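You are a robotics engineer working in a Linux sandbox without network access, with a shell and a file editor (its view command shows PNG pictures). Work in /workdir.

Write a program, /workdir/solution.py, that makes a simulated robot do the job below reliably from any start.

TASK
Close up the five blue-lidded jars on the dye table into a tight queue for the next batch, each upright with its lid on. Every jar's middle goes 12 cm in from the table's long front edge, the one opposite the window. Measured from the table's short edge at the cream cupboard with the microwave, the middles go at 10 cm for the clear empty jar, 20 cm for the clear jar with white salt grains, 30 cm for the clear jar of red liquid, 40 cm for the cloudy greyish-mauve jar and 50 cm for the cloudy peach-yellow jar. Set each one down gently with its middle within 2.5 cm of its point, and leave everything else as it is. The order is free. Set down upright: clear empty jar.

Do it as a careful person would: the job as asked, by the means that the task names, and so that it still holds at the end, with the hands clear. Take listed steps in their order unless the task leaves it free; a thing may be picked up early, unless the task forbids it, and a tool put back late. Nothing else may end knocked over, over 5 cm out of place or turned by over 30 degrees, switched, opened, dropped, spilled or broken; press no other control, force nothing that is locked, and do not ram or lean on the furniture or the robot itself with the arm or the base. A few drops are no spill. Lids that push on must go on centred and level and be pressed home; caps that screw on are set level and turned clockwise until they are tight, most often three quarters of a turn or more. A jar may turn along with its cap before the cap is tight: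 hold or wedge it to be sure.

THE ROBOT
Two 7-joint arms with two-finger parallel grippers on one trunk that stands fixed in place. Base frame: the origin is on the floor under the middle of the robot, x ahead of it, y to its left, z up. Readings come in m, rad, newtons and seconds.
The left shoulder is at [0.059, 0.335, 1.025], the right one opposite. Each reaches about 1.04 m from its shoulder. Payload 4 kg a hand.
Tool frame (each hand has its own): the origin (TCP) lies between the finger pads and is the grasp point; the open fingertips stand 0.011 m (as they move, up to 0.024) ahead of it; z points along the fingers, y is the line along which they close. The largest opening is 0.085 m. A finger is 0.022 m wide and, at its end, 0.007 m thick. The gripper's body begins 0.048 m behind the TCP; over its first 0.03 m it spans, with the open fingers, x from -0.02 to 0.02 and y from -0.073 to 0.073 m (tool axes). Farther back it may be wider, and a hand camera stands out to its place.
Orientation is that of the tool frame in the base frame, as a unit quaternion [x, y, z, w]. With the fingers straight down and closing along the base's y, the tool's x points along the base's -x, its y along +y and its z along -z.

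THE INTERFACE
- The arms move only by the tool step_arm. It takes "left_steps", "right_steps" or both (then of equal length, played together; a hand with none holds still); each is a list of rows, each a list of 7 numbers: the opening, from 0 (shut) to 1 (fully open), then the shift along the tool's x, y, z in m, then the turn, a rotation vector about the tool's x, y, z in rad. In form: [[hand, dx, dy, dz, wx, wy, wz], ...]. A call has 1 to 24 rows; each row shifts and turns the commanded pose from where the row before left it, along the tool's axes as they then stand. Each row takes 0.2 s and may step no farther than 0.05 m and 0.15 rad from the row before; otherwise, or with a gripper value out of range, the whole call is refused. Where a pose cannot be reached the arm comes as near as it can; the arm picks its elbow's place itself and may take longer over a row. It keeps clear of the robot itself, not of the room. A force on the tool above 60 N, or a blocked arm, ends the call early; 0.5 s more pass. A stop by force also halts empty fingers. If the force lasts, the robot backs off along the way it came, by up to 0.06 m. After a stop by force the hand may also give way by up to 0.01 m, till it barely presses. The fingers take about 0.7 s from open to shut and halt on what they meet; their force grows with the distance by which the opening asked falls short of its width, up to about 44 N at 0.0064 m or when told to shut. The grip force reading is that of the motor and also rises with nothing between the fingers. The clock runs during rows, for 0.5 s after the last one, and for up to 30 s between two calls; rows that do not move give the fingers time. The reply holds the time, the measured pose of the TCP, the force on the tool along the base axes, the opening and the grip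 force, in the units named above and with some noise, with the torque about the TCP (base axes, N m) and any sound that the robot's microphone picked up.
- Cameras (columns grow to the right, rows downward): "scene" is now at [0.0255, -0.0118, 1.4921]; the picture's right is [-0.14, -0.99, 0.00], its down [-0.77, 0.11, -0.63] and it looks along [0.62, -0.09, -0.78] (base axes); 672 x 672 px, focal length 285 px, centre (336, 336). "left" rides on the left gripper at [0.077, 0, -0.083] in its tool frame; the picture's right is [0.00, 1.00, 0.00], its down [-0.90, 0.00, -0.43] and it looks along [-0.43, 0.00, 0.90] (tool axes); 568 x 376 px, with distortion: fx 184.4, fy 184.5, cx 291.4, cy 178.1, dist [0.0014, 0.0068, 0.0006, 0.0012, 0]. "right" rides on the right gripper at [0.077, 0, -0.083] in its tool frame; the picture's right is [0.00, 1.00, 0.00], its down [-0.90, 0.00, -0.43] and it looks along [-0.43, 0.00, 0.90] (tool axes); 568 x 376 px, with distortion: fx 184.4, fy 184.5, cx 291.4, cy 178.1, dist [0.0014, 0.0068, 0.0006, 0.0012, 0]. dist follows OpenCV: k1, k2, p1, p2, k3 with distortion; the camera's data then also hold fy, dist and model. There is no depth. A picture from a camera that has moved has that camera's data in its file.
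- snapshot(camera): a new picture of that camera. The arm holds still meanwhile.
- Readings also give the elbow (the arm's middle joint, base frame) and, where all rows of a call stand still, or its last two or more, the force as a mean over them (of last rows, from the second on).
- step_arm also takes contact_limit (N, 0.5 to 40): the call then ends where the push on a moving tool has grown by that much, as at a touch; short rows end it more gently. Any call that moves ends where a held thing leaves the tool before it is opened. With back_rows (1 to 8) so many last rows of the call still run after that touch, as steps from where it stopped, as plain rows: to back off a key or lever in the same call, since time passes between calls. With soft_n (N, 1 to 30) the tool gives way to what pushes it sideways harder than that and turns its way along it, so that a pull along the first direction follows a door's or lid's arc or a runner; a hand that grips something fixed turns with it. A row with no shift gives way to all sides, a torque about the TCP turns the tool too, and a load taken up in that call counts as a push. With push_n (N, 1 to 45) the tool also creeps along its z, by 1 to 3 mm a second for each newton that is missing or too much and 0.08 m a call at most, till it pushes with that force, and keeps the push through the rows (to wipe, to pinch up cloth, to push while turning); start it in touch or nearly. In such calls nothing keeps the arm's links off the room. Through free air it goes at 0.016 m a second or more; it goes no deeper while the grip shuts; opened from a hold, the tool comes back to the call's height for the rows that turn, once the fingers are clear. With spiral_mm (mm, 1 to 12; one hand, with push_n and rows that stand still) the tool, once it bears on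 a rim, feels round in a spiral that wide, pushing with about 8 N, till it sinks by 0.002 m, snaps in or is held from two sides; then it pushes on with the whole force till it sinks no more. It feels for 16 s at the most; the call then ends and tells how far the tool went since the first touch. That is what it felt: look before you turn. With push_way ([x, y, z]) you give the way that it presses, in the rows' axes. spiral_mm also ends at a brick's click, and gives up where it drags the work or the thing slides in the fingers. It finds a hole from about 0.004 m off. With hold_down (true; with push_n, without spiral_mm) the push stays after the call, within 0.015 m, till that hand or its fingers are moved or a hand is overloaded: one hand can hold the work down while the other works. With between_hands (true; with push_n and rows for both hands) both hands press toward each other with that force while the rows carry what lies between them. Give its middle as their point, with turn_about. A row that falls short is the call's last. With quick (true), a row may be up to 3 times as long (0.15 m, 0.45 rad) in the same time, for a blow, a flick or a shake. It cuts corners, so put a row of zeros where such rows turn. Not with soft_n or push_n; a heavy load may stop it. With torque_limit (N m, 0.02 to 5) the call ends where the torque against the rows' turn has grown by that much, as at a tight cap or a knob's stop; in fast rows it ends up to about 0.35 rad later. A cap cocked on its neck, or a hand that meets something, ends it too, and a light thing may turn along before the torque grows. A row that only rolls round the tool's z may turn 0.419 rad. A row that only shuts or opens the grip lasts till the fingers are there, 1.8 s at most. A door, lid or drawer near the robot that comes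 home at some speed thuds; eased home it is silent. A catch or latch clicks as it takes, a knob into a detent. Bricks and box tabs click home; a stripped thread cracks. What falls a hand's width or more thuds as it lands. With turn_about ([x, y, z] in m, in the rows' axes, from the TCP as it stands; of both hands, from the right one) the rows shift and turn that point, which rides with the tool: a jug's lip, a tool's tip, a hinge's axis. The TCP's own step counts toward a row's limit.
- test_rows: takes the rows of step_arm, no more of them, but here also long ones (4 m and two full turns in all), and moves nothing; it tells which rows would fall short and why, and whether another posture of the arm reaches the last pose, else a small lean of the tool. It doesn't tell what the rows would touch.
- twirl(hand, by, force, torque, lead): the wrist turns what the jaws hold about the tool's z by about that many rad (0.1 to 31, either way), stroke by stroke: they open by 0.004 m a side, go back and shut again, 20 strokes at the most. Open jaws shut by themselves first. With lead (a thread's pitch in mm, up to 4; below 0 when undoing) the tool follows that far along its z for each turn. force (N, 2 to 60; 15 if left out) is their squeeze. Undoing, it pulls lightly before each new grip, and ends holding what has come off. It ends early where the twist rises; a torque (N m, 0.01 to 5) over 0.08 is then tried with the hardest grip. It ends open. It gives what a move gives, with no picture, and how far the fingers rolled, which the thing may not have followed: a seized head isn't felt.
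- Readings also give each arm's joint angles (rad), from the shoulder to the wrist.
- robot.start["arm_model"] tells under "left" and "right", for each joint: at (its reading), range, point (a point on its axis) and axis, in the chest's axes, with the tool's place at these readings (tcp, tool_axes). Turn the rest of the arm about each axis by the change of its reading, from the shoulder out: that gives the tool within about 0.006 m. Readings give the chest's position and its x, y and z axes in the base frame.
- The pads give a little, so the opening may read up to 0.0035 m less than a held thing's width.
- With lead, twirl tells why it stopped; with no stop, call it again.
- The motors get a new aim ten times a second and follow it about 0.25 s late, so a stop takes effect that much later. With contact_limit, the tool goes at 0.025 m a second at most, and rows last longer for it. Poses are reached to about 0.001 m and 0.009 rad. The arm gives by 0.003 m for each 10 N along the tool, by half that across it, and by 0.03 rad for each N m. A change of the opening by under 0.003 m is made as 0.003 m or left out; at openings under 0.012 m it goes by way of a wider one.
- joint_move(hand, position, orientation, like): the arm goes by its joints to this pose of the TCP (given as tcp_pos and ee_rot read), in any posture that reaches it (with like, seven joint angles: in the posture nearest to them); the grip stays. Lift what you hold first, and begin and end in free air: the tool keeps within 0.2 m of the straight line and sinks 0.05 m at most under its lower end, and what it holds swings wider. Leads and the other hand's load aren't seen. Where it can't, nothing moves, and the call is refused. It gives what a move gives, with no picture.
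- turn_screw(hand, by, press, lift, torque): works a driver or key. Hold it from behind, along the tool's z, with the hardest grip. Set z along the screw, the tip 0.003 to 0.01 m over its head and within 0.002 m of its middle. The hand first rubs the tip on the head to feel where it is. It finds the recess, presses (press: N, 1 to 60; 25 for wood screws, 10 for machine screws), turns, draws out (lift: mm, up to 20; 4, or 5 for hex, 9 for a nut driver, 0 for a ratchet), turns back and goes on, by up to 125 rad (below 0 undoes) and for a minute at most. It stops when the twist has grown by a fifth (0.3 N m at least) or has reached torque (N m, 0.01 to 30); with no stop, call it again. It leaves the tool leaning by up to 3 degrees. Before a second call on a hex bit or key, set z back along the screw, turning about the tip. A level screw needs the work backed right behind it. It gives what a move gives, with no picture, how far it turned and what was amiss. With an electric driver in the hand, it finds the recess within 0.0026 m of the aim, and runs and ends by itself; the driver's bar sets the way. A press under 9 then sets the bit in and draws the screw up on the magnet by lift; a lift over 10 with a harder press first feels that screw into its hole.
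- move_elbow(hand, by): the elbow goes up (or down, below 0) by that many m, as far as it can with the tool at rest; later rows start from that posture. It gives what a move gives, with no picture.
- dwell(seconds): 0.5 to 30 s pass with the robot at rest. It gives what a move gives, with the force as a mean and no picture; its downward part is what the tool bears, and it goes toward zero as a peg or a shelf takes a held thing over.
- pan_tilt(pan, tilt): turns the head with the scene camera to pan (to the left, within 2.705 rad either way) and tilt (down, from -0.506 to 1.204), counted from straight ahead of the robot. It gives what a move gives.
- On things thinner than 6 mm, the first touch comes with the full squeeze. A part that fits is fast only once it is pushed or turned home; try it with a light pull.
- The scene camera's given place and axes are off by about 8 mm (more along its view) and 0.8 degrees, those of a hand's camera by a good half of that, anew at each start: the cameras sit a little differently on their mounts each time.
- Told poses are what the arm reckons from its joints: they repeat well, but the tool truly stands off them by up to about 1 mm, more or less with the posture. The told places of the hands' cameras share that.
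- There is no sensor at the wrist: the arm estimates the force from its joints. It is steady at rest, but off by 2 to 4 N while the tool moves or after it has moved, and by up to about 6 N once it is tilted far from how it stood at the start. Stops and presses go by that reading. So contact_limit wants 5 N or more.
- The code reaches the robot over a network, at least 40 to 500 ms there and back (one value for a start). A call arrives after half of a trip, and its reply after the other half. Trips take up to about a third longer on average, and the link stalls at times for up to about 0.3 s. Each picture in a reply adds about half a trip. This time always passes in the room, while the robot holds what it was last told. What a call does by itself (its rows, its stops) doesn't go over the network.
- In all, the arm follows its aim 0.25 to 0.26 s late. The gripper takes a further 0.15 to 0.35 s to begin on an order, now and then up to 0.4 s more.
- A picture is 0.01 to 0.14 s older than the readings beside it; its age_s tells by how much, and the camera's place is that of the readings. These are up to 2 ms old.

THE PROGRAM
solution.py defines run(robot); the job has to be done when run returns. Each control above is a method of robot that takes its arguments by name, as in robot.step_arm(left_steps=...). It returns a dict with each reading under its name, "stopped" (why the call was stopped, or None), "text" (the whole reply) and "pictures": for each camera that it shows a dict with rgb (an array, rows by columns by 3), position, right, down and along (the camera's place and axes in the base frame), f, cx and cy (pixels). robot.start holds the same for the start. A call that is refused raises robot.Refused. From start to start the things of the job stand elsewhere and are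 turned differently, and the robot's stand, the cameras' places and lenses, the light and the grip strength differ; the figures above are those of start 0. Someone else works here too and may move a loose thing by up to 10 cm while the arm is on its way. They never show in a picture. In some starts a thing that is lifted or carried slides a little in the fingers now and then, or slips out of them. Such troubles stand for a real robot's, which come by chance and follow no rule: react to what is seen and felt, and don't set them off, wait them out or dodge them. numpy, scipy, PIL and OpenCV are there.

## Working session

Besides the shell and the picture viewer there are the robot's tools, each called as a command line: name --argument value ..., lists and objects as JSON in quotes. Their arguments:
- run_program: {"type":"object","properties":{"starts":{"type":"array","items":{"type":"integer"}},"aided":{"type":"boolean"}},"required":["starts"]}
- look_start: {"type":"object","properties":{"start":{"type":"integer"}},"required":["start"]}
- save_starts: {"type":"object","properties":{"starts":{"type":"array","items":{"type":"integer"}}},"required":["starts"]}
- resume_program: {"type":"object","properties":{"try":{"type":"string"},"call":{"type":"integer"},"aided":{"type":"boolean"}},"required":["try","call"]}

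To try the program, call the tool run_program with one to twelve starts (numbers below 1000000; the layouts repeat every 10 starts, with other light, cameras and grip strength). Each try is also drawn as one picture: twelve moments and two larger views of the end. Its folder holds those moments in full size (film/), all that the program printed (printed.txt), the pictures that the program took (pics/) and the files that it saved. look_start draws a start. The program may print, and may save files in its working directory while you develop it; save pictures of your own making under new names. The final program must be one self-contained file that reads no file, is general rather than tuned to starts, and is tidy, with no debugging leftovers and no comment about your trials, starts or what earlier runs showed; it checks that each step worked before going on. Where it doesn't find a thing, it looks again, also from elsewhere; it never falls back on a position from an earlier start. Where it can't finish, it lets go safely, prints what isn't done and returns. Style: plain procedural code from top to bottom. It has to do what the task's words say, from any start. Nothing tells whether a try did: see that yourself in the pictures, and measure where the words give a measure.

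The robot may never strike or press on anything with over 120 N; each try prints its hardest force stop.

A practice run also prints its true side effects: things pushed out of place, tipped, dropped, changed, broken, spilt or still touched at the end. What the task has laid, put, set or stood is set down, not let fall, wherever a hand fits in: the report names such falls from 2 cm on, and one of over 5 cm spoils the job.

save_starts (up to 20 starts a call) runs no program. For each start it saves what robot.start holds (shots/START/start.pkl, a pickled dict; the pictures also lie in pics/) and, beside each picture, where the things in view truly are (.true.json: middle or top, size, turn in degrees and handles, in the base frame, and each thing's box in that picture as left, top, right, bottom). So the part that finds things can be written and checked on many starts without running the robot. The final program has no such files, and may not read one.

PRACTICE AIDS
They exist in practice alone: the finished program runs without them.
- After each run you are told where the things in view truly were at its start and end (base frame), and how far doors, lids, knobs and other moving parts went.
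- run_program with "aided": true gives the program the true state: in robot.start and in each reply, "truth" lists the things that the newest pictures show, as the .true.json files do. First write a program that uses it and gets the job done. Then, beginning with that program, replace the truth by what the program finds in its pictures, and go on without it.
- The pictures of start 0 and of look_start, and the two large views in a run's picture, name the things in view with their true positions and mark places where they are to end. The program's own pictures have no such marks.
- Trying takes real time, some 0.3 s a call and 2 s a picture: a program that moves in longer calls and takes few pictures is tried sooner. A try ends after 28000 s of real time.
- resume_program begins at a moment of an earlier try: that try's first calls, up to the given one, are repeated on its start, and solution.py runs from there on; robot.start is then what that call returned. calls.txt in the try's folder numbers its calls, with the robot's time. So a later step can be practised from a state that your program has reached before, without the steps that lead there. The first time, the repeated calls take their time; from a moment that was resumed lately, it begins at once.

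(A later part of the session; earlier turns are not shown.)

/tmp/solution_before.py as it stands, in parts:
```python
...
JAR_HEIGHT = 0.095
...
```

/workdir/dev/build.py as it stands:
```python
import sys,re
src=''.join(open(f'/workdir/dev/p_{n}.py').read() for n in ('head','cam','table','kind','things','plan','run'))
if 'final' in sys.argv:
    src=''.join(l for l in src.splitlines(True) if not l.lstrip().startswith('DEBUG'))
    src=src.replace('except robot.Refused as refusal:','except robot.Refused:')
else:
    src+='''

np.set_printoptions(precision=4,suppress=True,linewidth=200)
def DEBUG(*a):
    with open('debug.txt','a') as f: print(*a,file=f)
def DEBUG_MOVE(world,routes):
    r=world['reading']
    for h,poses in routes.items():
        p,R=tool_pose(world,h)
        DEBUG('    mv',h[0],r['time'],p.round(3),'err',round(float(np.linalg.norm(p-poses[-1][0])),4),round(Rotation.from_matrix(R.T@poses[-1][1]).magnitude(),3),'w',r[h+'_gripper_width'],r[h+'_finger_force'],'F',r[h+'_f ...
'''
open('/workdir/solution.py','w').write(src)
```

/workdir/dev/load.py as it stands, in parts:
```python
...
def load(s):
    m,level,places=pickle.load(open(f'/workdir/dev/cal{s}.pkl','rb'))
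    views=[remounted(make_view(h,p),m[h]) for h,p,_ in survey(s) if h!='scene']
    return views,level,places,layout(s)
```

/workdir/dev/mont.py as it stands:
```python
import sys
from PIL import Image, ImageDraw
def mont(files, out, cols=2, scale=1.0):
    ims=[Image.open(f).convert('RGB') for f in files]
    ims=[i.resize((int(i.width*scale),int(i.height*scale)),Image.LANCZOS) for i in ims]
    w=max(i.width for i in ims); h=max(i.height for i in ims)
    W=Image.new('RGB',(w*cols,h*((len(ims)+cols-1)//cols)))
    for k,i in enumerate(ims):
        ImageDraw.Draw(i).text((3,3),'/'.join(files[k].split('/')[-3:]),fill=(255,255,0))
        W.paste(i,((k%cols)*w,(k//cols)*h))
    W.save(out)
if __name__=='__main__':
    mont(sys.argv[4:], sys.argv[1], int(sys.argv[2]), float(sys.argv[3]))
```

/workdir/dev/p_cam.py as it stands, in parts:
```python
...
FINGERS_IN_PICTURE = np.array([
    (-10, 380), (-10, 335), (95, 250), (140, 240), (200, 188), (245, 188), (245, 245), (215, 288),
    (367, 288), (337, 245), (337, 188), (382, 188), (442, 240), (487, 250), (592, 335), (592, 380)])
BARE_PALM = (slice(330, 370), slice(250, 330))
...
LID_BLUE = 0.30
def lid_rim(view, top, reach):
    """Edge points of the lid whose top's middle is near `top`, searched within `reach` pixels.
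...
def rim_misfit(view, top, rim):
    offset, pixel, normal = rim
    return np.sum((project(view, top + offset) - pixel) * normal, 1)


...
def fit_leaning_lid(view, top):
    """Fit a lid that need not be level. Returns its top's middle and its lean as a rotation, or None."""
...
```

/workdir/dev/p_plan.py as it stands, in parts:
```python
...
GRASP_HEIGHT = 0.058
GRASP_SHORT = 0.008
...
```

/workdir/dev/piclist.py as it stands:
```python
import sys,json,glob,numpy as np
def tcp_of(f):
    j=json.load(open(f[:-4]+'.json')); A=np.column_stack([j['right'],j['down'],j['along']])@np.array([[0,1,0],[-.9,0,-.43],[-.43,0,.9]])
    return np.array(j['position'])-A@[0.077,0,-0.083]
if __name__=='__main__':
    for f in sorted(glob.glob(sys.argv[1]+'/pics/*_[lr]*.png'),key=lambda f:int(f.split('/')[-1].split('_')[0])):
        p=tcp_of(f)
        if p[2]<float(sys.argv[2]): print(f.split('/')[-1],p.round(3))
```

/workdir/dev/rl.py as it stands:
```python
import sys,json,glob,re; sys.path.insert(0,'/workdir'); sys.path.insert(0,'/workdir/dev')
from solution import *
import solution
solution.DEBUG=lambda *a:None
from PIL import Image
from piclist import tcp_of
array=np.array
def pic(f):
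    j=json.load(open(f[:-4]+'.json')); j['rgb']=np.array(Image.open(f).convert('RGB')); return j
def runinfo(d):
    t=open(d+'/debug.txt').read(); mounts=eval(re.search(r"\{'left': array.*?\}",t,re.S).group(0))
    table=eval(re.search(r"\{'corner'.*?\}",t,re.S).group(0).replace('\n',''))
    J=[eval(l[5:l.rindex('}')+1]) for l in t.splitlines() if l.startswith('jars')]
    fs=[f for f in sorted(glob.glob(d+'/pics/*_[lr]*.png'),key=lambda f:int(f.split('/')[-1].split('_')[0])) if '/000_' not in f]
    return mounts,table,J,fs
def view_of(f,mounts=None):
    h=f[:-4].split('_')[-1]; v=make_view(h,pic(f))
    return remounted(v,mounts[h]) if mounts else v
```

```bash
cd /workdir && awk '/^MOVE salt left 265/,/^placed/' runs/014_start2002/debug.txt | grep -v "   lid" | cut -c1-200; awk '/^MOVE empty left 404/,/^placed/' runs/014_start2033/debug.txt | grep -v "   lid" | cut -c1-260; python3 dev/piclist.py runs/014_start2033 0.9 | sed -n 18,50p
```

```text
MOVE salt left 265.0
    mv r 282.4 [ 0.42  -0.539  1.13 ] err 0.0008 0.006 w 0.0851 0.1 F [-1.9, 0.9, 3.0] q [-1.16  0.25  0.03  1.78 -0.98  1.51  2.08] elb [ 0.1  -0.43  1.43]  
    mv l 289.1 [ 0.779 -0.041  1.106] err 0.0002 0.004 w 0.0851 0.0 F [0.6, -0.3, -0.7] q [ 0.22  0.76  0.02  1.1   1.88 -0.79 -1.58] elb [0.34 0.27 1.33]  
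test every row is in reach
  target salt 0.045 0.23 (array([ 0.0001, -0.0011]), np.float64(1.002), 60)
    mv l 292.2 [ 0.779 -0.041  0.986] err 0.001 0.004 w 0.0851 0.0 F [1.0, -0.5, 1.4] q [ 0.15  0.91 -0.13  1.24  1.69 -0.67 -1.19] elb [0.39 0.29 1.28]  
  target salt 0.045 0.11 (array([-0.0004,  0.    ]), np.float64(1.002), 60)
    mv l 294.5 [ 0.778 -0.042  0.926] err 0.0003 0.002 w 0.0851 0.1 F [-0.2, -1.6, -0.7] q [ 0.13  1.   -0.17  1.27  1.57 -0.64 -1.  ] elb [0.41 0.29 1.25]  
  target salt 0.045 0.05 (array([0.0003, 0.0001]), np.float64(1.002), 55)
    mv l 297.1 [ 0.779 -0.042  0.877] err 0.0006 0.002 w 0.0851 0.0 F [-0.8, -1.3, -1.5] q [ 0.12  1.08 -0.2   1.27  1.49 -0.63 -0.86] elb [0.43 0.29 1.22]  
  target salt 0.045 0 (array([-0.0003,  0.0005]), np.float64(0.996), 60)
    mv l 299.4 [ 0.799 -0.077  0.856] err 0.001 0.005 w 0.0851 0.1 F [0.6, -0.5, 1.7] q [ 0.18  1.17 -0.18  1.13  1.53 -0.6  -0.95] elb [0.44 0.26 1.19]  
  target salt 0 0 (array([ 0.0001, -0.0005]), np.float64(0.994), 59)
    mv l 302.5 [ 0.799 -0.077  0.857] err 0.0 0.0 w 0.0678 32.2 F [1.1, -1.3, 1.8] q [ 0.18  1.16 -0.18  1.13  1.52 -0.6  -0.94] elb [0.44 0.27 1.19]  
    mv l 304.2 [ 0.799 -0.077  0.87 ] err 0.0003 0.004 w 0.0678 32.8 F [0.2, -1.1, -2.9] q [ 0.19  1.14 -0.17  1.13  1.54 -0.6  -0.98] elb [0.44 0.26 1.2 ]  
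  held (array([ 0.0015, -0.0003, -0.0001]), np.float64(0.2), 0)
    mv l 307.8 [ 0.781 -0.022  0.869] err 0.0005 0.008 w 0.0678 32.3 F [-1.0, -0.3, -1.1] q [ 0.58  0.98  0.2   1.59  0.11 -0.55 -0.26] elb [0.36 0.14 1.26]  
  held (array([ 0.0009, -0.0001, -0.0012]), np.float64(1.0), 0)
    mv l 312.4 [0.746 0.031 0.868] err 0.0009 0.003 w 0.0678 32.2 F [-1.2, 0.5, 0.9] q [ 1.26  1.27  1.09  1.57 -1.08 -0.03 -0.16] elb [ 0.19 -0.05  1.14]  
  held (array([ 0.0003,  0.0002, -0.0014]), np.float64(1.0), 0)
    mv l 315.9 [0.701 0.106 0.869] err 0.0004 0.003 w 0.0669 31.3 F [-0.8, 1.1, -3.2] q [ 1.25  1.16  0.97  1.79 -1.09 -0.2  -0.11] elb [ 0.19 -0.03  1.19]  
  held (array([0.0018, 0.0002, 0.0027]), np.float64(0.5), 0)
    mv l 319.1 [0.68  0.186 0.87 ] err 0.0006 0.003 w 0.0669 30.7 F [-0.9, 1.5, -1.5] q [ 1.04  0.98  0.73  2.01 -0.74 -0.52 -0.28] elb [0.24 0.03 1.25]  
  held (array([0.0022, 0.0005, 0.0033]), np.float64(0.7), 0)
    mv l 323.7 [0.654 0.221 0.869] err 0.0004 0.003 w 0.0669 30.4 F [-1.8, 1.3, -2.4] q [ 1.25  1.72  1.77  1.4  -0.8   1.09 -1.1 ] elb [ 0.2  -0.06  0.95]  
  held (array([0.0012, 0.001 , 0.0034]), np.float64(0.7), 0)
  held (array([0.0011, 0.001 , 0.0033]), np.float64(0.7), 0)
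    mv l 327.0 [0.655 0.22  0.855] err 0.0026 0.006 w 0.0669 30.4 F [-2.6, 2.4, 3.1] q [ 1.25  1.75  1.76  1.39 -0.8   1.08 -1.13] elb [ 0.2  -0.06  0.94]  
  held (array([0.001 , 0.0007, 0.0032]), np.float64(0.2), 0)
    mv l 330.1 [0.655 0.22  0.855] err 0.0 0.0 w 0.0851 0.0 F [-1.8, 2.6, -1.1] q [ 1.25  1.75  1.76  1.39 -0.8   1.08 -1.13] elb [ 0.2  -0.06  0.94]  
  held (array([-0.0003, -0.0002,  0.0027]), np.float64(0.8), 0)
    mv l 332.1 [0.634 0.185 0.872] err 0.002 0.01 w 0.0851 0.0 F [-0.2, 2.9, -3.5] q [ 1.31  1.72  1.77  1.36 -0.76  1.16 -1.16] elb [ 0.18 -0.07  0.96]  
    mv l 334.9 [0.635 0.185 1.106] err 0.0014 0.001 w 0.0851 0.1 F [-2.2, 2.2, -2.8] q [ 1.24  1.35  1.96  1.18 -0.56  1.34 -0.94] elb [ 0.21 -0.06  1.11]  
placed salt True True [ 0.0005 -0.0007]
MOVE empty left 404.5
    mv r 439.6 [ 0.42  -0.541  1.13 ] err 0.0009 0.001 w 0.085 0.1 F [0.9, 2.7, -0.3] q [-1.15  0.26  0.05  1.77 -0.98  1.52  2.08] elb [ 0.1  -0.43  1.43]  
    mv l 445.5 [0.658 0.276 1.106] err 0.0004 0.003 w 0.085 0.1 F [-1.2, -2.0, -1.6] q [ 0.18  0.19  0.02  2.07 -0.52 -0.28  0.44] elb [0.14 0.32 1.44]  
test every row is in reach
  target empty 0.045 0.23 (array([-0.    , -0.0005]), np.float64(1.008), 60)
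    mv l 448.7 [0.658 0.275 0.987] err 0.0007 0.005 w 0.085 0.1 F [-1.4, -2.4, -3.0] q [ 0.08  0.47 -0.11  2.24 -0.28 -0.72  0.18] elb [0.25 0.32 1.4 ]  
  target empty 0.045 0.11 (array([0.0001, 0.0001]), np.float64(1.002), 60)
    mv l 450.9 [0.659 0.276 0.927] err 0.0006 0.005 w 0.085 0.1 F [-2.0, -2.1, -1.9] q [ 0.09  0.64 -0.11  2.27 -0.24 -0.92  0.13] elb [0.31 0.31 1.36]  
  target empty 0.045 0.05 (array([ 0.0001, -0.0002]), np.float64(0.998), 60)
    mv l 453.1 [0.658 0.276 0.877] err 0.0003 0.002 w 0.085 0.0 F [-0.8, -2.2, -1.9] q [ 0.07  0.8  -0.13  2.27 -0.2  -1.07  0.12] elb [0.36 0.31 1.32]  
  target empty 0.045 0 (array([-0.0001, -0.0002]), np.float64(0.999), 58)
    mv l 455.2 [0.699 0.276 0.858] err 0.0004 0.003 w 0.085 0.0 F [-1.8, -2.4, -2.5] q [ 0.06  0.86 -0.12  2.14 -0.19 -1.    0.12] elb [0.38 0.32 1.3 ]  
  target empty 0 0 (array([-0.0001, -0.    ]), np.float64(0.998), 60)
    mv l 458.5 [0.699 0.276 0.858] err 0.0 0.0 w 0.069 45.4 F [-1.7, -2.1, -2.0] q [ 0.06  0.86 -0.12  2.14 -0.19 -1.    0.12] elb [0.38 0.32 1.3 ]  
    mv l 459.5 [0.698 0.276 0.87 ] err 0.0007 0.004 w 0.069 44.8 F [-2.6, -1.4, -3.3] q [ 0.06  0.83 -0.12  2.14 -0.19 -0.97  0.13] elb [0.37 0.32 1.31]  
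  held (array([ 0.0004,  0.0001, -0.0006]), np.float64(0.7), 0)
    mv l 462.9 [0.759 0.284 0.87 ] err 0.0006 0.012 w 0.0749 44.9 F [-3.4, -2.5, -3.5] q [ 0.05  0.87 -0.09  1.95 -0.18 -0.84  0.15] elb [0.38 0.32 1.3 ]  
  held None
  held None
  held None
  held None
  held None
  held None
    mv l 465.1 [0.759 0.284 0.87 ] err 0.0141 0.003 w 0.0749 44.5 F [-2.9, -2.9, -2.2] q [ 0.05  0.87 -0.09  1.95 -0.18 -0.84  0.15] elb [0.38 0.32 1.3 ] stopped in row 4 (left hand): the force on the tool changed by as much as was asked; the commanded pose no
  held None
  held None
  held None
    mv l 466.8 [0.759 0.284 0.87 ] err 0.0143 0.0 w 0.0749 45.1 F [-2.9, -2.5, -2.0] q [ 0.05  0.87 -0.09  1.95 -0.18 -0.83  0.14] elb [0.38 0.32 1.29] stopped in row 3 (left hand): the force on the tool changed by as much as was asked; the commanded pose now 
  held None
  held None
  held None
    mv l 468.6 [0.76  0.284 0.87 ] err 0.0143 0.0 w 0.0749 44.5 F [-2.2, -2.7, -1.3] q [ 0.05  0.87 -0.09  1.95 -0.18 -0.84  0.14] elb [0.38 0.32 1.29] stopped in row 3 (left hand): the force on the tool changed by as much as was asked; the commanded pose now 
    mv l 471.1 [0.758 0.284 0.87 ] err 0.0 0.0 w 0.085 0.0 F [-2.3, -2.3, -2.3] q [ 0.05  0.87 -0.09  1.95 -0.18 -0.84  0.14] elb [0.38 0.32 1.3 ]  
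  held None
  held None
  held None
    mv l 472.8 [0.717 0.284 0.888] err 0.0004 0.0 w 0.085 0.4 F [-1.5, -3.0, -3.2] q [ 0.06  0.8  -0.1   2.09 -0.19 -0.9   0.13] elb [0.36 0.32 1.32]  
    mv l 475.1 [0.719 0.284 1.108] err 0.0019 0.002 w 0.085 0.0 F [0.4, -2.0, -2.3] q [ 0.19  0.31  0.09  1.91 -0.43 -0.23  0.35] elb [0.19 0.31 1.43]  
placed empty False False [-0.2393 -0.0483]
197_left.png [0.871 0.316 0.858]
201_left.png [0.87  0.316 0.87 ]
204_left.png [0.806 0.313 0.871]
207_left.png [0.747 0.312 0.871]
210_left.png [0.697 0.274 0.872]
212_left.png [0.697 0.274 0.872]
214_left.png [0.698 0.274 0.858]
216_left.png [0.697 0.273 0.856]
219_left.png [0.657 0.273 0.875]
270_left.png [0.657 0.274 0.877]
273_left.png [0.698 0.274 0.859]
276_left.png [0.697 0.275 0.871]
280_left.png [0.757 0.283 0.87 ]
281_left.png [0.757 0.283 0.87 ]
283_left.png [0.758 0.283 0.87 ]
285_left.png [0.758 0.283 0.87 ]
288_left.png [0.757 0.283 0.87 ]
335_left.png [0.696 0.316 0.878]
338_left.png [0.732 0.295 0.858]
341_left.png [0.731 0.296 0.87 ]
344_left.png [0.698 0.277 0.871]
346_left.png [0.698 0.277 0.871]
348_left.png [0.699 0.277 0.858]
350_left.png [0.698 0.277 0.856]
352_left.png [0.662 0.297 0.874]
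368_right.png [0.772 0.15  0.877]
371_right.png [0.807 0.168 0.857]
374_right.png [0.808 0.169 0.869]
377_right.png [0.809 0.1   0.869]
380_right.png [0.818 0.053 0.869]
382_right.png [0.818 0.053 0.869]
385_right.png [0.819 0.053 0.858]
387_right.png [0.819 0.054 0.858]
```

```bash
cd /workdir && P=runs/014_start2033/pics; ls $P | sed -n '/^27[0-9]_/p;/^28[0-9]_/p;/^29[0-5]_/p' | tr '\n' ' '; python3 dev/mont.py /tmp/m.png 3 0.8 $P/276_left.png $P/280_left.png $P/283_left.png $P/285_left.png $P/288_left.png $(ls $P/29[0-9]_left.png | head -1)
```

```text
270_left.json 270_left.png 272_right.json 272_right.png 273_left.json 273_left.png 276_left.json 276_left.png 277_right.json 277_right.png 280_left.json 280_left.png 281_left.json 281_left.png 283_left.json 283_left.png 285_left.json 285_left.png 288_left.json 288_left.png 294_left.json 294_left.png 295_right.json 295_right.png 
```

View /tmp/m.png

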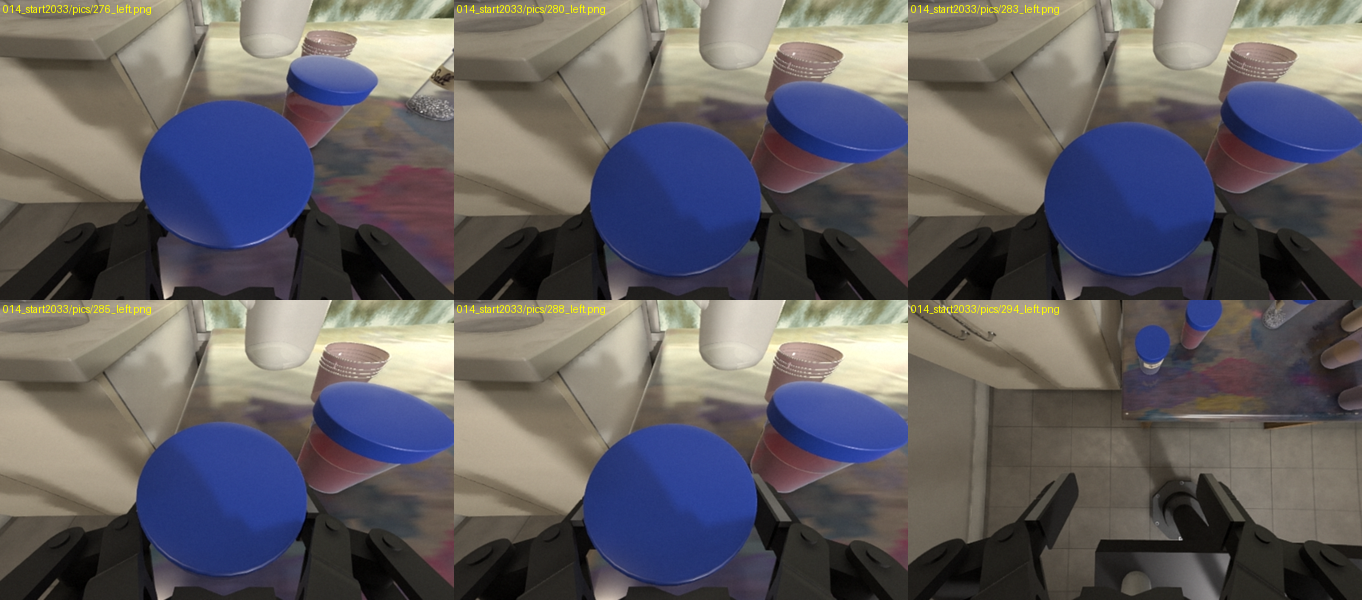

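```bash
cd /workdir && python3 dev/build.py && cat > /tmp/t.py <<'E'
exec(open('/workdir/dev/rl.py').read())
d='runs/014_start2033'; mounts,table,J,fs=runinfo(d)
for n in (276,280,283,288):
    f=f'{d}/pics/{n}_left.png'; v=view_of(f,mounts); p=tcp_of(f)
    A=v['axes']@np.array([[0,1,0],[-.9,0,-.43],[-.43,0,.9]]); hd=A[:2,2]/np.linalg.norm(A[:2,2])
    seat=p+np.r_[GRASP_SHORT*hd,JAR_HEIGHT-GRASP_HEIGHT]
    for ahead,down in ((0, 0), (0.008, 0.012), (-0.012, 0.012),(-0.022,0.012),(-0.018,0.004),(0.022,0.012)):
        l=fit_leaning_lid(v,seat+np.r_[ahead*hd,-down])
        print(n,ahead,down,l and ((l[0]-seat).round(4),np.degrees(np.linalg.norm(l[1])).round(1)))
E
python3 /tmp/t.py
```

```text
276 0 0 (array([ 0.0016,  0.0011, -0.0013]), np.float64(0.5))
276 0.008 0.012 (array([ 0.0016,  0.0012, -0.0013]), np.float64(0.5))
276 -0.012 0.012 (array([ 0.0036,  0.0012, -0.0011]), np.float64(2.0))
276 -0.022 0.012 None
276 -0.018 0.004 (array([ 0.0393,  0.0044, -0.0163]), np.float64(14.8))
276 0.022 0.012 (array([ 0.0016,  0.0011, -0.0013]), np.float64(0.4))
280 0 0 None
280 0.008 0.012 None
280 -0.012 0.012 None
280 -0.022 0.012 None
280 -0.018 0.004 None
280 0.022 0.012 None
283 0 0 None
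283 0.008 0.012 None
283 -0.012 0.012 None
283 -0.022 0.012 None
283 -0.018 0.004 None
283 0.022 0.012 None
288 0 0 None
288 0.008 0.012 None
288 -0.012 0.012 None
288 -0.022 0.012 None
288 -0.018 0.004 None
288 0.022 0.012 None
```

```bash
cd /workdir && cat > /tmp/t.py <<'E'
exec(open('/workdir/dev/rl.py').read())
d='runs/014_start2033'; mounts,table,J,fs=runinfo(d)
ims=[]
for n in (276,280):
    f=f'{d}/pics/{n}_left.png'; v=view_of(f,mounts); p=tcp_of(f)
    A=v['axes']@np.array([[0,1,0],[-.9,0,-.43],[-.43,0,.9]]); hd=A[:2,2]/np.linalg.norm(A[:2,2])
    seat=p+np.r_[GRASP_SHORT*hd,JAR_HEIGHT-GRASP_HEIGHT]
    top=seat+np.r_[-0.012*hd,-0.012]
    print(pic(f)['rgb'][BARE_PALM].mean((0,1)))
    def levelled(p):
        turn = Rotation.from_rotvec([p[3], p[4], 0]).inv()
        return dict(v, position=p[:3] + turn.apply(v["position"] - p[:3]), axes=turn.as_matrix() @ v["axes"])
    p=np.r_[top,0,0]; im=v['rgb'].clip(0,255).astype(np.uint8).copy()
    im[v['blue']>LID_BLUE,0]=120
    for reach in (30,12,6,2):
        rim=lid_rim(levelled(p),p[:3],reach)
        p = least_squares(lambda q: np.r_[rim_misfit(levelled(q), q[:3], rim), 0.5 * reach * q[3:]], p,loss="cauchy", f_scale=max(0.7, 0.15 * reach), x_scale=[0.001] * 3 + [0.02] * 2).x
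        print(n,reach,len(rim[0]),(p[:3]-seat).round(4),np.degrees(p[3:]).round(1),(np.abs(rim_misfit(levelled(p),p[:3],rim))<2).sum())
        if reach==30:
            for q in rim[1]: cv2.circle(im,tuple(q.round().astype(int)),2,(255,255,0),-1)
    ims.append(im)
Image.fromarray(np.hstack(ims)).save('/tmp/m.png')
E
python3 /tmp/t.py
```

```text
[62.895  55.03   66.2769]
276 30 32 [ 0.0171  0.0019 -0.0065] [0.3 7.6] 31
276 12 38 [ 0.008   0.0013 -0.0027] [0.2 3.9] 38
276 6 39 [ 0.0039  0.0012 -0.0015] [0.1 1.7] 39
276 2 47 [ 0.0036  0.0012 -0.0011] [-0.  2.] 47
[43.5913 45.6238 72.7316]
280 30 4 [-0.0133  0.0103  0.0013] [-0.  0.] 4
280 12 3 [-0.011   0.0063 -0.0063] [-0.  0.] 3
280 6 3 [-0.0112  0.0067 -0.0055] [ 0. -0.] 3
280 2 3 [-0.0113  0.0068 -0.0052] [-0. -0.] 3
```

View /tmp/m.png

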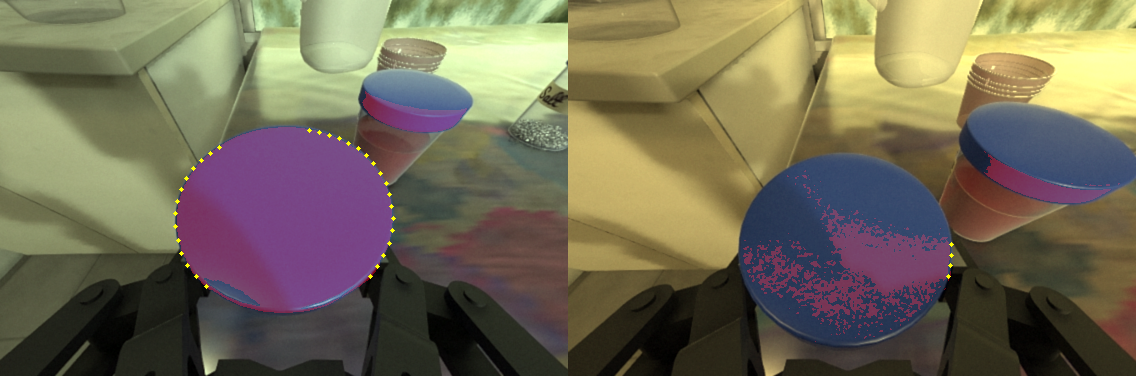

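```bash
cd /workdir && cat > /tmp/t.py <<'E'
exec(open('/workdir/dev/rl.py').read())
d='runs/014_start2033'
ims=[]
for n in ('000_left','276_left','288_left','294_left','295_right','277_right','270_left','273_left','000_right'):
    f=f'{d}/pics/{n}.png'; P=pic(f); im=np.clip(P['rgb']*1.6,0,255).astype(np.uint8)
    cv2.rectangle(im,(250,330),(330,370),(255,255,0),1); cv2.polylines(im,[FINGERS_IN_PICTURE],True,(0,255,0),1)
    cv2.putText(im,n+f" cx{P['cx']:.0f} cy{P['cy']:.0f} f{P['f']:.0f}",(5,15),0,0.5,(255,255,0)); ims.append(im)
Image.fromarray(np.vstack([np.hstack(ims[i:i+3]) for i in (0,3,6)])).save('/tmp/m.png')
E
python3 /tmp/t.py; python3 - <<'E'
import json,glob,numpy as np
for h in ('left','right'):
    print(h,[(round(j['cx']),round(j['cy']),round(j['f'])) for j in (json.load(open(f)) for f in sorted(glob.glob(f'/workdir/runs/01[234]*/pics/000_{h}.json')))])
E
```

```text
left [(291, 178, 184), (291, 178, 184), (291, 178, 184), (291, 178, 184), (291, 178, 184), (291, 178, 184), (291, 178, 184), (291, 178, 184), (291, 178, 184), (291, 178, 184), (291, 178, 184), (291, 178, 184), (291, 178, 184), (291, 178, 184), (291, 178, 184), (291, 178, 184), (291, 178, 184), (291, 178, 184), (291, 178, 184), (291, 178, 184), (291, 178, 184), (291, 178, 184)]
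right [(291, 178, 184), (291, 178, 184), (291, 178, 184), (291, 178, 184), (291, 178, 184), (291, 178, 184), (291, 178, 184), (291, 178, 184), (291, 178, 184), (291, 178, 184), (291, 178, 184), (291, 178, 184), (291, 178, 184), (291, 178, 184), (291, 178, 184), (291, 178, 184), (291, 178, 184), (291, 178, 184), (291, 178, 184), (291, 178, 184), (291, 178, 184), (291, 178, 184)]
```

View /tmp/m.png

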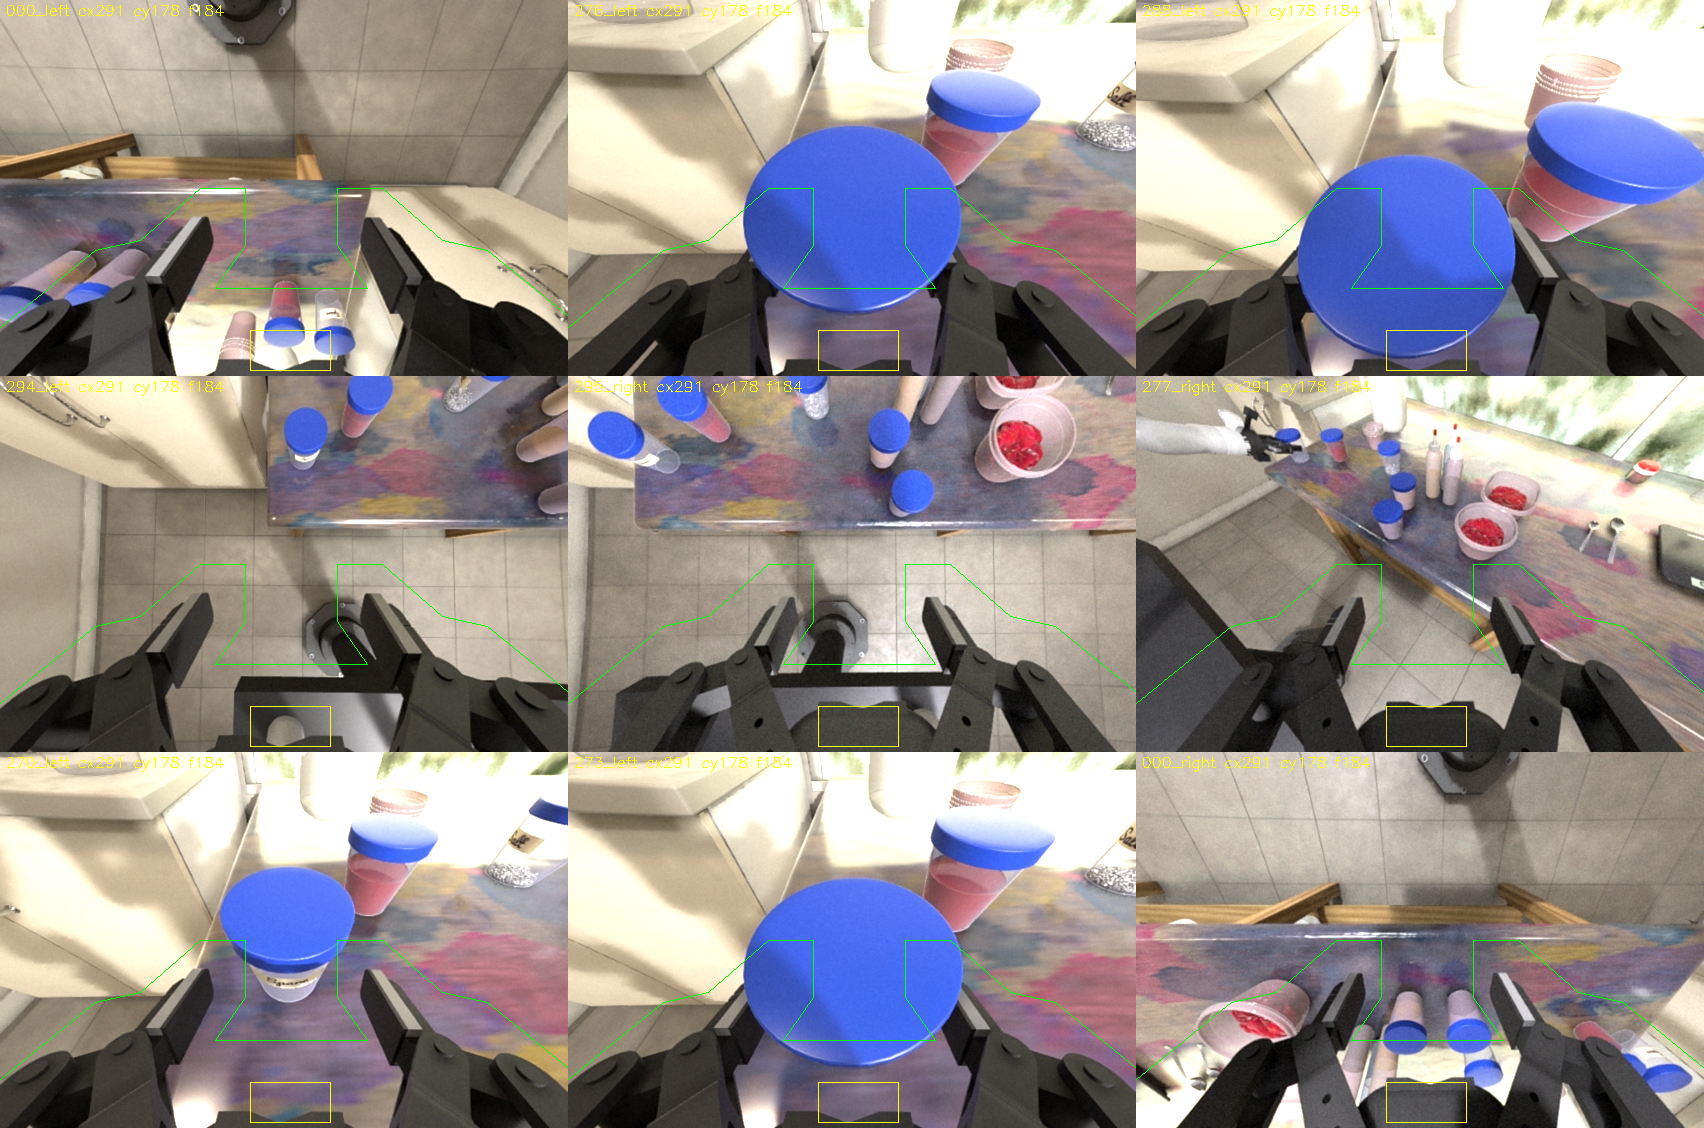

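```bash
cd /workdir && cat > /tmp/t.py <<'E'
import glob,numpy as np,cv2
from PIL import Image
rows=[]
for d in ('runs/013_start913','runs/013_start1135','runs/013_start1246','runs/013_start1357','runs/012_start802','runs/009_start1'):
    r=[]
    for h in ('left','right'):
        fs=sorted(glob.glob(f'{d}/pics/*_{h}.png'))
        A=np.array([np.array(Image.open(f).convert('RGB'))[190:] for f in fs])
        mx=np.clip(np.percentile(A,97,axis=0)*1.5,0,255).astype(np.uint8)
        r.append(mx)
    rows.append(np.hstack(r))
Image.fromarray(np.vstack(rows)).save('/tmp/m.png')
E
python3 /tmp/t.py
```

```text
(no output)
```

View /tmp/m.png

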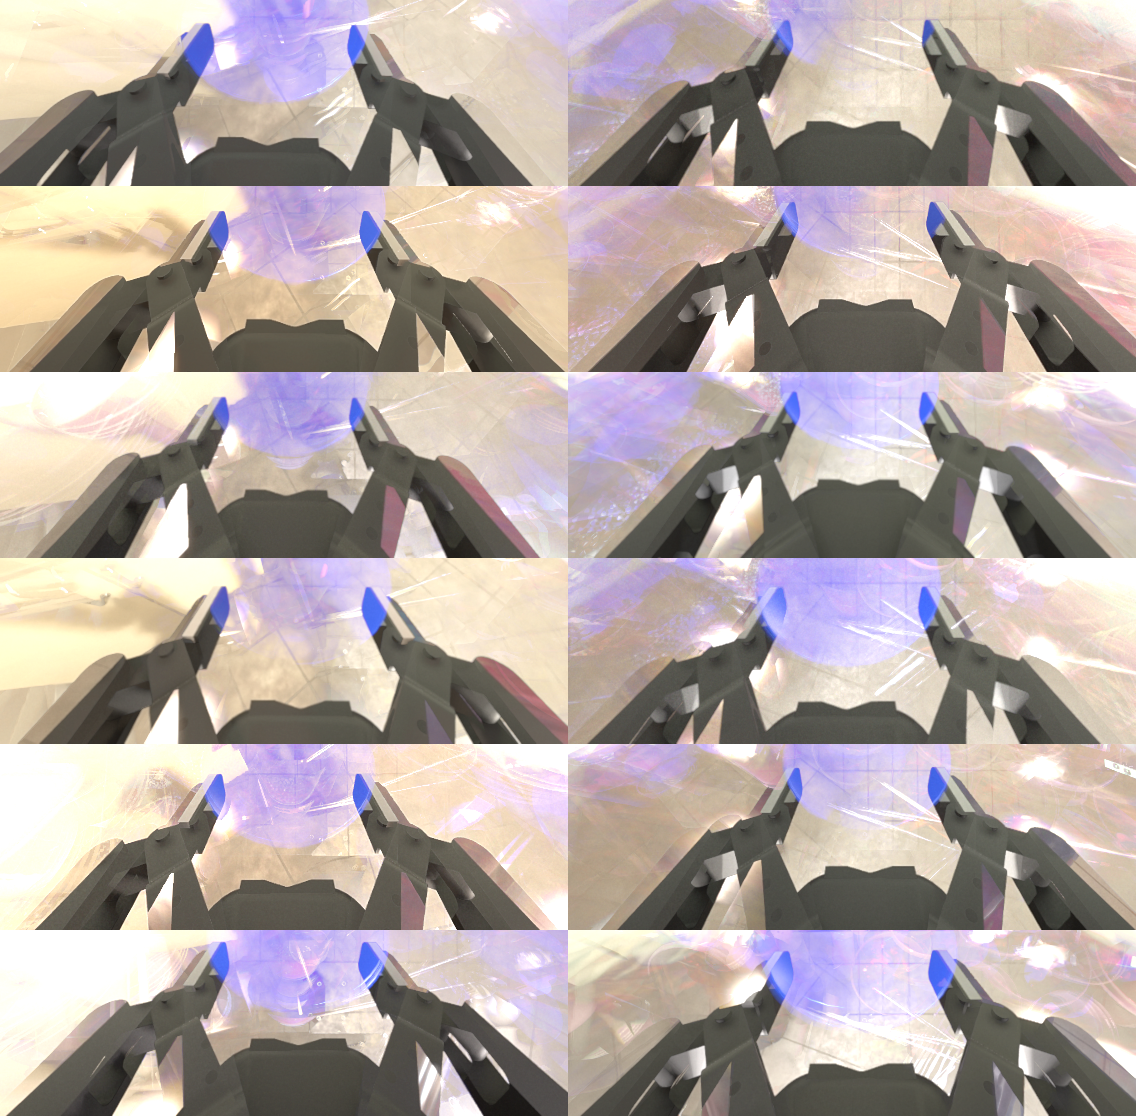

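```bash
cd /workdir && cat > /tmp/t.py <<'E'
import glob,numpy as np,cv2,json
from PIL import Image
np.set_printoptions(precision=3,suppress=True,linewidth=200)
def ratio(g): g=g+5; return np.log(g[[0,2]]/g[1])
for d in sorted(glob.glob('runs/01[234]*')):
    for h in ('left','right'):
        fs=sorted(glob.glob(f'{d}/pics/*_{h}.png'),key=lambda f:int(f.split('/')[-1].split('_')[0]))[1:60]
        A=np.array([np.array(Image.open(f).convert('RGB'))[300:] for f in fs]).astype(np.float32)
        palm=np.array([ratio(a[30:70,250:330].mean((0,1))) for a in A])
        def dark(a,lo,hi):
            a=cv2.blur(a,(5,5)).reshape(-1,3); b=a.max(1); l,u=np.percentile(b,[lo,hi]); return ratio(a[(b>=l)&(b<=u)].mean(0))
        def med(a):
            a=cv2.blur(a,(5,5)).reshape(-1,3); b=a.max(1); a=a[b<=np.median(b)]+5; return np.median(np.log(a[:,[0,2]]/a[:,[1]]),0)
        C=np.array([med(a) for a in A])
        print(d[5:].ljust(14),h[0],'palm',np.median(palm,0),palm.std(0),'| dark-palm',np.median(C,0)-np.median(palm[:9],0),'sd',C.std(0),'max',np.abs(C-np.median(C,0)).max(0))
E
python3 /tmp/t.py
```

```text
012_start1024  l palm [ 0.031 -0.091] [0.014 0.018] | dark-palm [0.023 0.013] sd [0.014 0.019] max [0.028 0.054]
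012_start1024  r palm [ 0.038 -0.043] [0.011 0.019] | dark-palm [0.029 0.034] sd [0.007 0.013] max [0.018 0.034]
012_start135   l palm [ 0.058 -0.091] [0.024 0.015] | dark-palm [ 0.054 -0.004] sd [0.018 0.017] max [0.052 0.049]
012_start135   r palm [ 0.039 -0.089] [0.017 0.013] | dark-palm [0.041 0.003] sd [0.018 0.013] max [0.037 0.024]
012_start246   l palm [ 0.04  -0.059] [0.017 0.022] | dark-palm [0.038 0.028] sd [0.014 0.02 ] max [0.035 0.057]
012_start246   r palm [ 0.045 -0.063] [0.013 0.026] | dark-palm [0.023 0.034] sd [0.011 0.018] max [0.023 0.05 ]
012_start357   l palm [ 0.023 -0.069] [0.018 0.005] | dark-palm [0.053 0.006] sd [0.013 0.004] max [0.051 0.013]
012_start357   r palm [ 0.049 -0.079] [0.02  0.022] | dark-palm [0.03  0.021] sd [0.018 0.02 ] max [0.039 0.043]
012_start468   l palm [ 0.058 -0.096] [0.011 0.032] | dark-palm [0.026 0.038] sd [0.01  0.023] max [0.026 0.067]
012_start468   r palm [ 0.03  -0.044] [0.008 0.022] | dark-palm [0.016 0.047] sd [0.008 0.018] max [0.015 0.04 ]
012_start579   l palm [ 0.061 -0.073] [0.02  0.015] | dark-palm [0.05  0.002] sd [0.016 0.014] max [0.047 0.043]
012_start579   r palm [ 0.036 -0.06 ] [0.016 0.013] | dark-palm [0.039 0.011] sd [0.013 0.01 ] max [0.037 0.025]
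012_start680   l palm [ 0.044 -0.095] [0.016 0.02 ] | dark-palm [0.034 0.004] sd [0.017 0.018] max [0.032 0.055]
012_start680   r palm [ 0.068 -0.056] [0.011 0.015] | dark-palm [0.039 0.035] sd [0.009 0.012] max [0.024 0.037]
012_start791   l palm [ 0.047 -0.03 ] [0.018 0.042] | dark-palm [0.006 0.017] sd [0.013 0.02 ] max [0.03  0.065]
012_start791   r palm [ 0.017 -0.039] [0.008 0.022] | dark-palm [0.021 0.055] sd [0.005 0.017] max [0.014 0.043]
012_start802   l palm [ 0.073 -0.101] [0.017 0.026] | dark-palm [ 0.04 -0.  ] sd [0.017 0.017] max [0.034 0.054]
012_start802   r palm [ 0.024 -0.055] [0.011 0.012] | dark-palm [0.033 0.019] sd [0.008 0.01 ] max [0.02  0.027]
012_start913   l palm [ 0.027 -0.049] [0.014 0.044] | dark-palm [0.033 0.004] sd [0.012 0.019] max [0.03 0.06]
012_start913   r palm [ 0.015 -0.07 ] [0.013 0.013] | dark-palm [0.031 0.018] sd [0.006 0.01 ] max [0.017 0.027]
013_start1135  l palm [ 0.094 -0.157] [0.019 0.023] | dark-palm [ 0.056 -0.005] sd [0.017 0.015] max [0.051 0.047]
013_start1135  r palm [ 0.067 -0.076] [0.017 0.012] | dark-palm [0.038 0.006] sd [0.015 0.01 ] max [0.035 0.022]
013_start1246  l palm [ 0.06  -0.089] [0.013 0.023] | dark-palm [0.034 0.03 ] sd [0.012 0.018] max [0.03  0.046]
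013_start1246  r palm [ 0.018 -0.069] [0.009 0.02 ] | dark-palm [0.025 0.043] sd [0.008 0.016] max [0.016 0.039]
013_start1357  l palm [ 0.077 -0.126] [0.019 0.033] | dark-palm [0.042 0.005] sd [0.012 0.005] max [0.049 0.016]
013_start1357  r palm [ 0.03  -0.053] [0.042 0.047] | dark-palm [0.019 0.015] sd [0.017 0.024] max [0.035 0.071]
013_start1468  l palm [ 0.1   -0.107] [0.022 0.019] | dark-palm [ 0.054 -0.003] sd [0.018 0.018] max [0.051 0.057]
013_start1468  r palm [ 0.073 -0.07 ] [0.013 0.015] | dark-palm [0.039 0.011] sd [0.013 0.013] max [0.026 0.038]
013_start1579  l palm [-0.021 -0.037] [0.01  0.024] | dark-palm [0.021 0.043] sd [0.009 0.018] max [0.027 0.048]
013_start1579  r palm [ 0.028 -0.059] [0.01  0.023] | dark-palm [0.02  0.051] sd [0.008 0.015] max [0.017 0.043]
013_start1680  l palm [ 0.02  -0.063] [0.017 0.019] | dark-palm [0.036 0.001] sd [0.018 0.016] max [0.034 0.046]
013_start1680  r palm [-0.002 -0.043] [0.01  0.012] | dark-palm [0.031 0.023] sd [0.007 0.01 ] max [0.02  0.031]
013_start1791  l palm [ 0.031 -0.105] [0.012 0.021] | dark-palm [0.012 0.032] sd [0.014 0.02 ] max [0.031 0.057]
013_start1791  r palm [ 0.029 -0.059] [0.014 0.043] | dark-palm [0.013 0.027] sd [0.005 0.021] max [0.016 0.066]
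013_start913   l palm [ 0.029 -0.052] [0.015 0.042] | dark-palm [0.037 0.004] sd [0.013 0.019] max [0.031 0.06 ]
013_start913   r palm [ 0.03  -0.069] [0.013 0.012] | dark-palm [0.034 0.016] sd [0.012 0.01 ] max [0.029 0.028]
014_start2002  l palm [-0.004  0.009] [0.045 0.064] | dark-palm [-0.011  0.008] sd [0.015 0.031] max [0.042 0.086]
014_start2002  r palm [-0.016 -0.069] [0.012 0.024] | dark-palm [0.025 0.02 ] sd [0.007 0.016] max [0.013 0.026]
014_start2014  l palm [-0.002 -0.078] [0.009 0.02 ] | dark-palm [0.022 0.005] sd [0.009 0.015] max [0.027 0.043]
014_start2014  r palm [ 0.047 -0.079] [0.01  0.015] | dark-palm [0.003 0.014] sd [0.006 0.017] max [0.016 0.039]
014_start2027  l palm [ 0.088 -0.071] [0.027 0.059] | dark-palm [0.009 0.023] sd [0.01  0.025] max [0.035 0.049]
014_start2027  r palm [ 0.06  -0.094] [0.018 0.015] | dark-palm [0.037 0.009] sd [0.011 0.013] max [0.028 0.018]
014_start2033  l palm [ 0.061 -0.037] [0.046 0.095] | dark-palm [-0.017  0.002] sd [0.007 0.027] max [0.013 0.075]
014_start2033  r palm [ 0.017 -0.07 ] [0.008 0.029] | dark-palm [0.012 0.027] sd [0.004 0.023] max [0.009 0.035]
```

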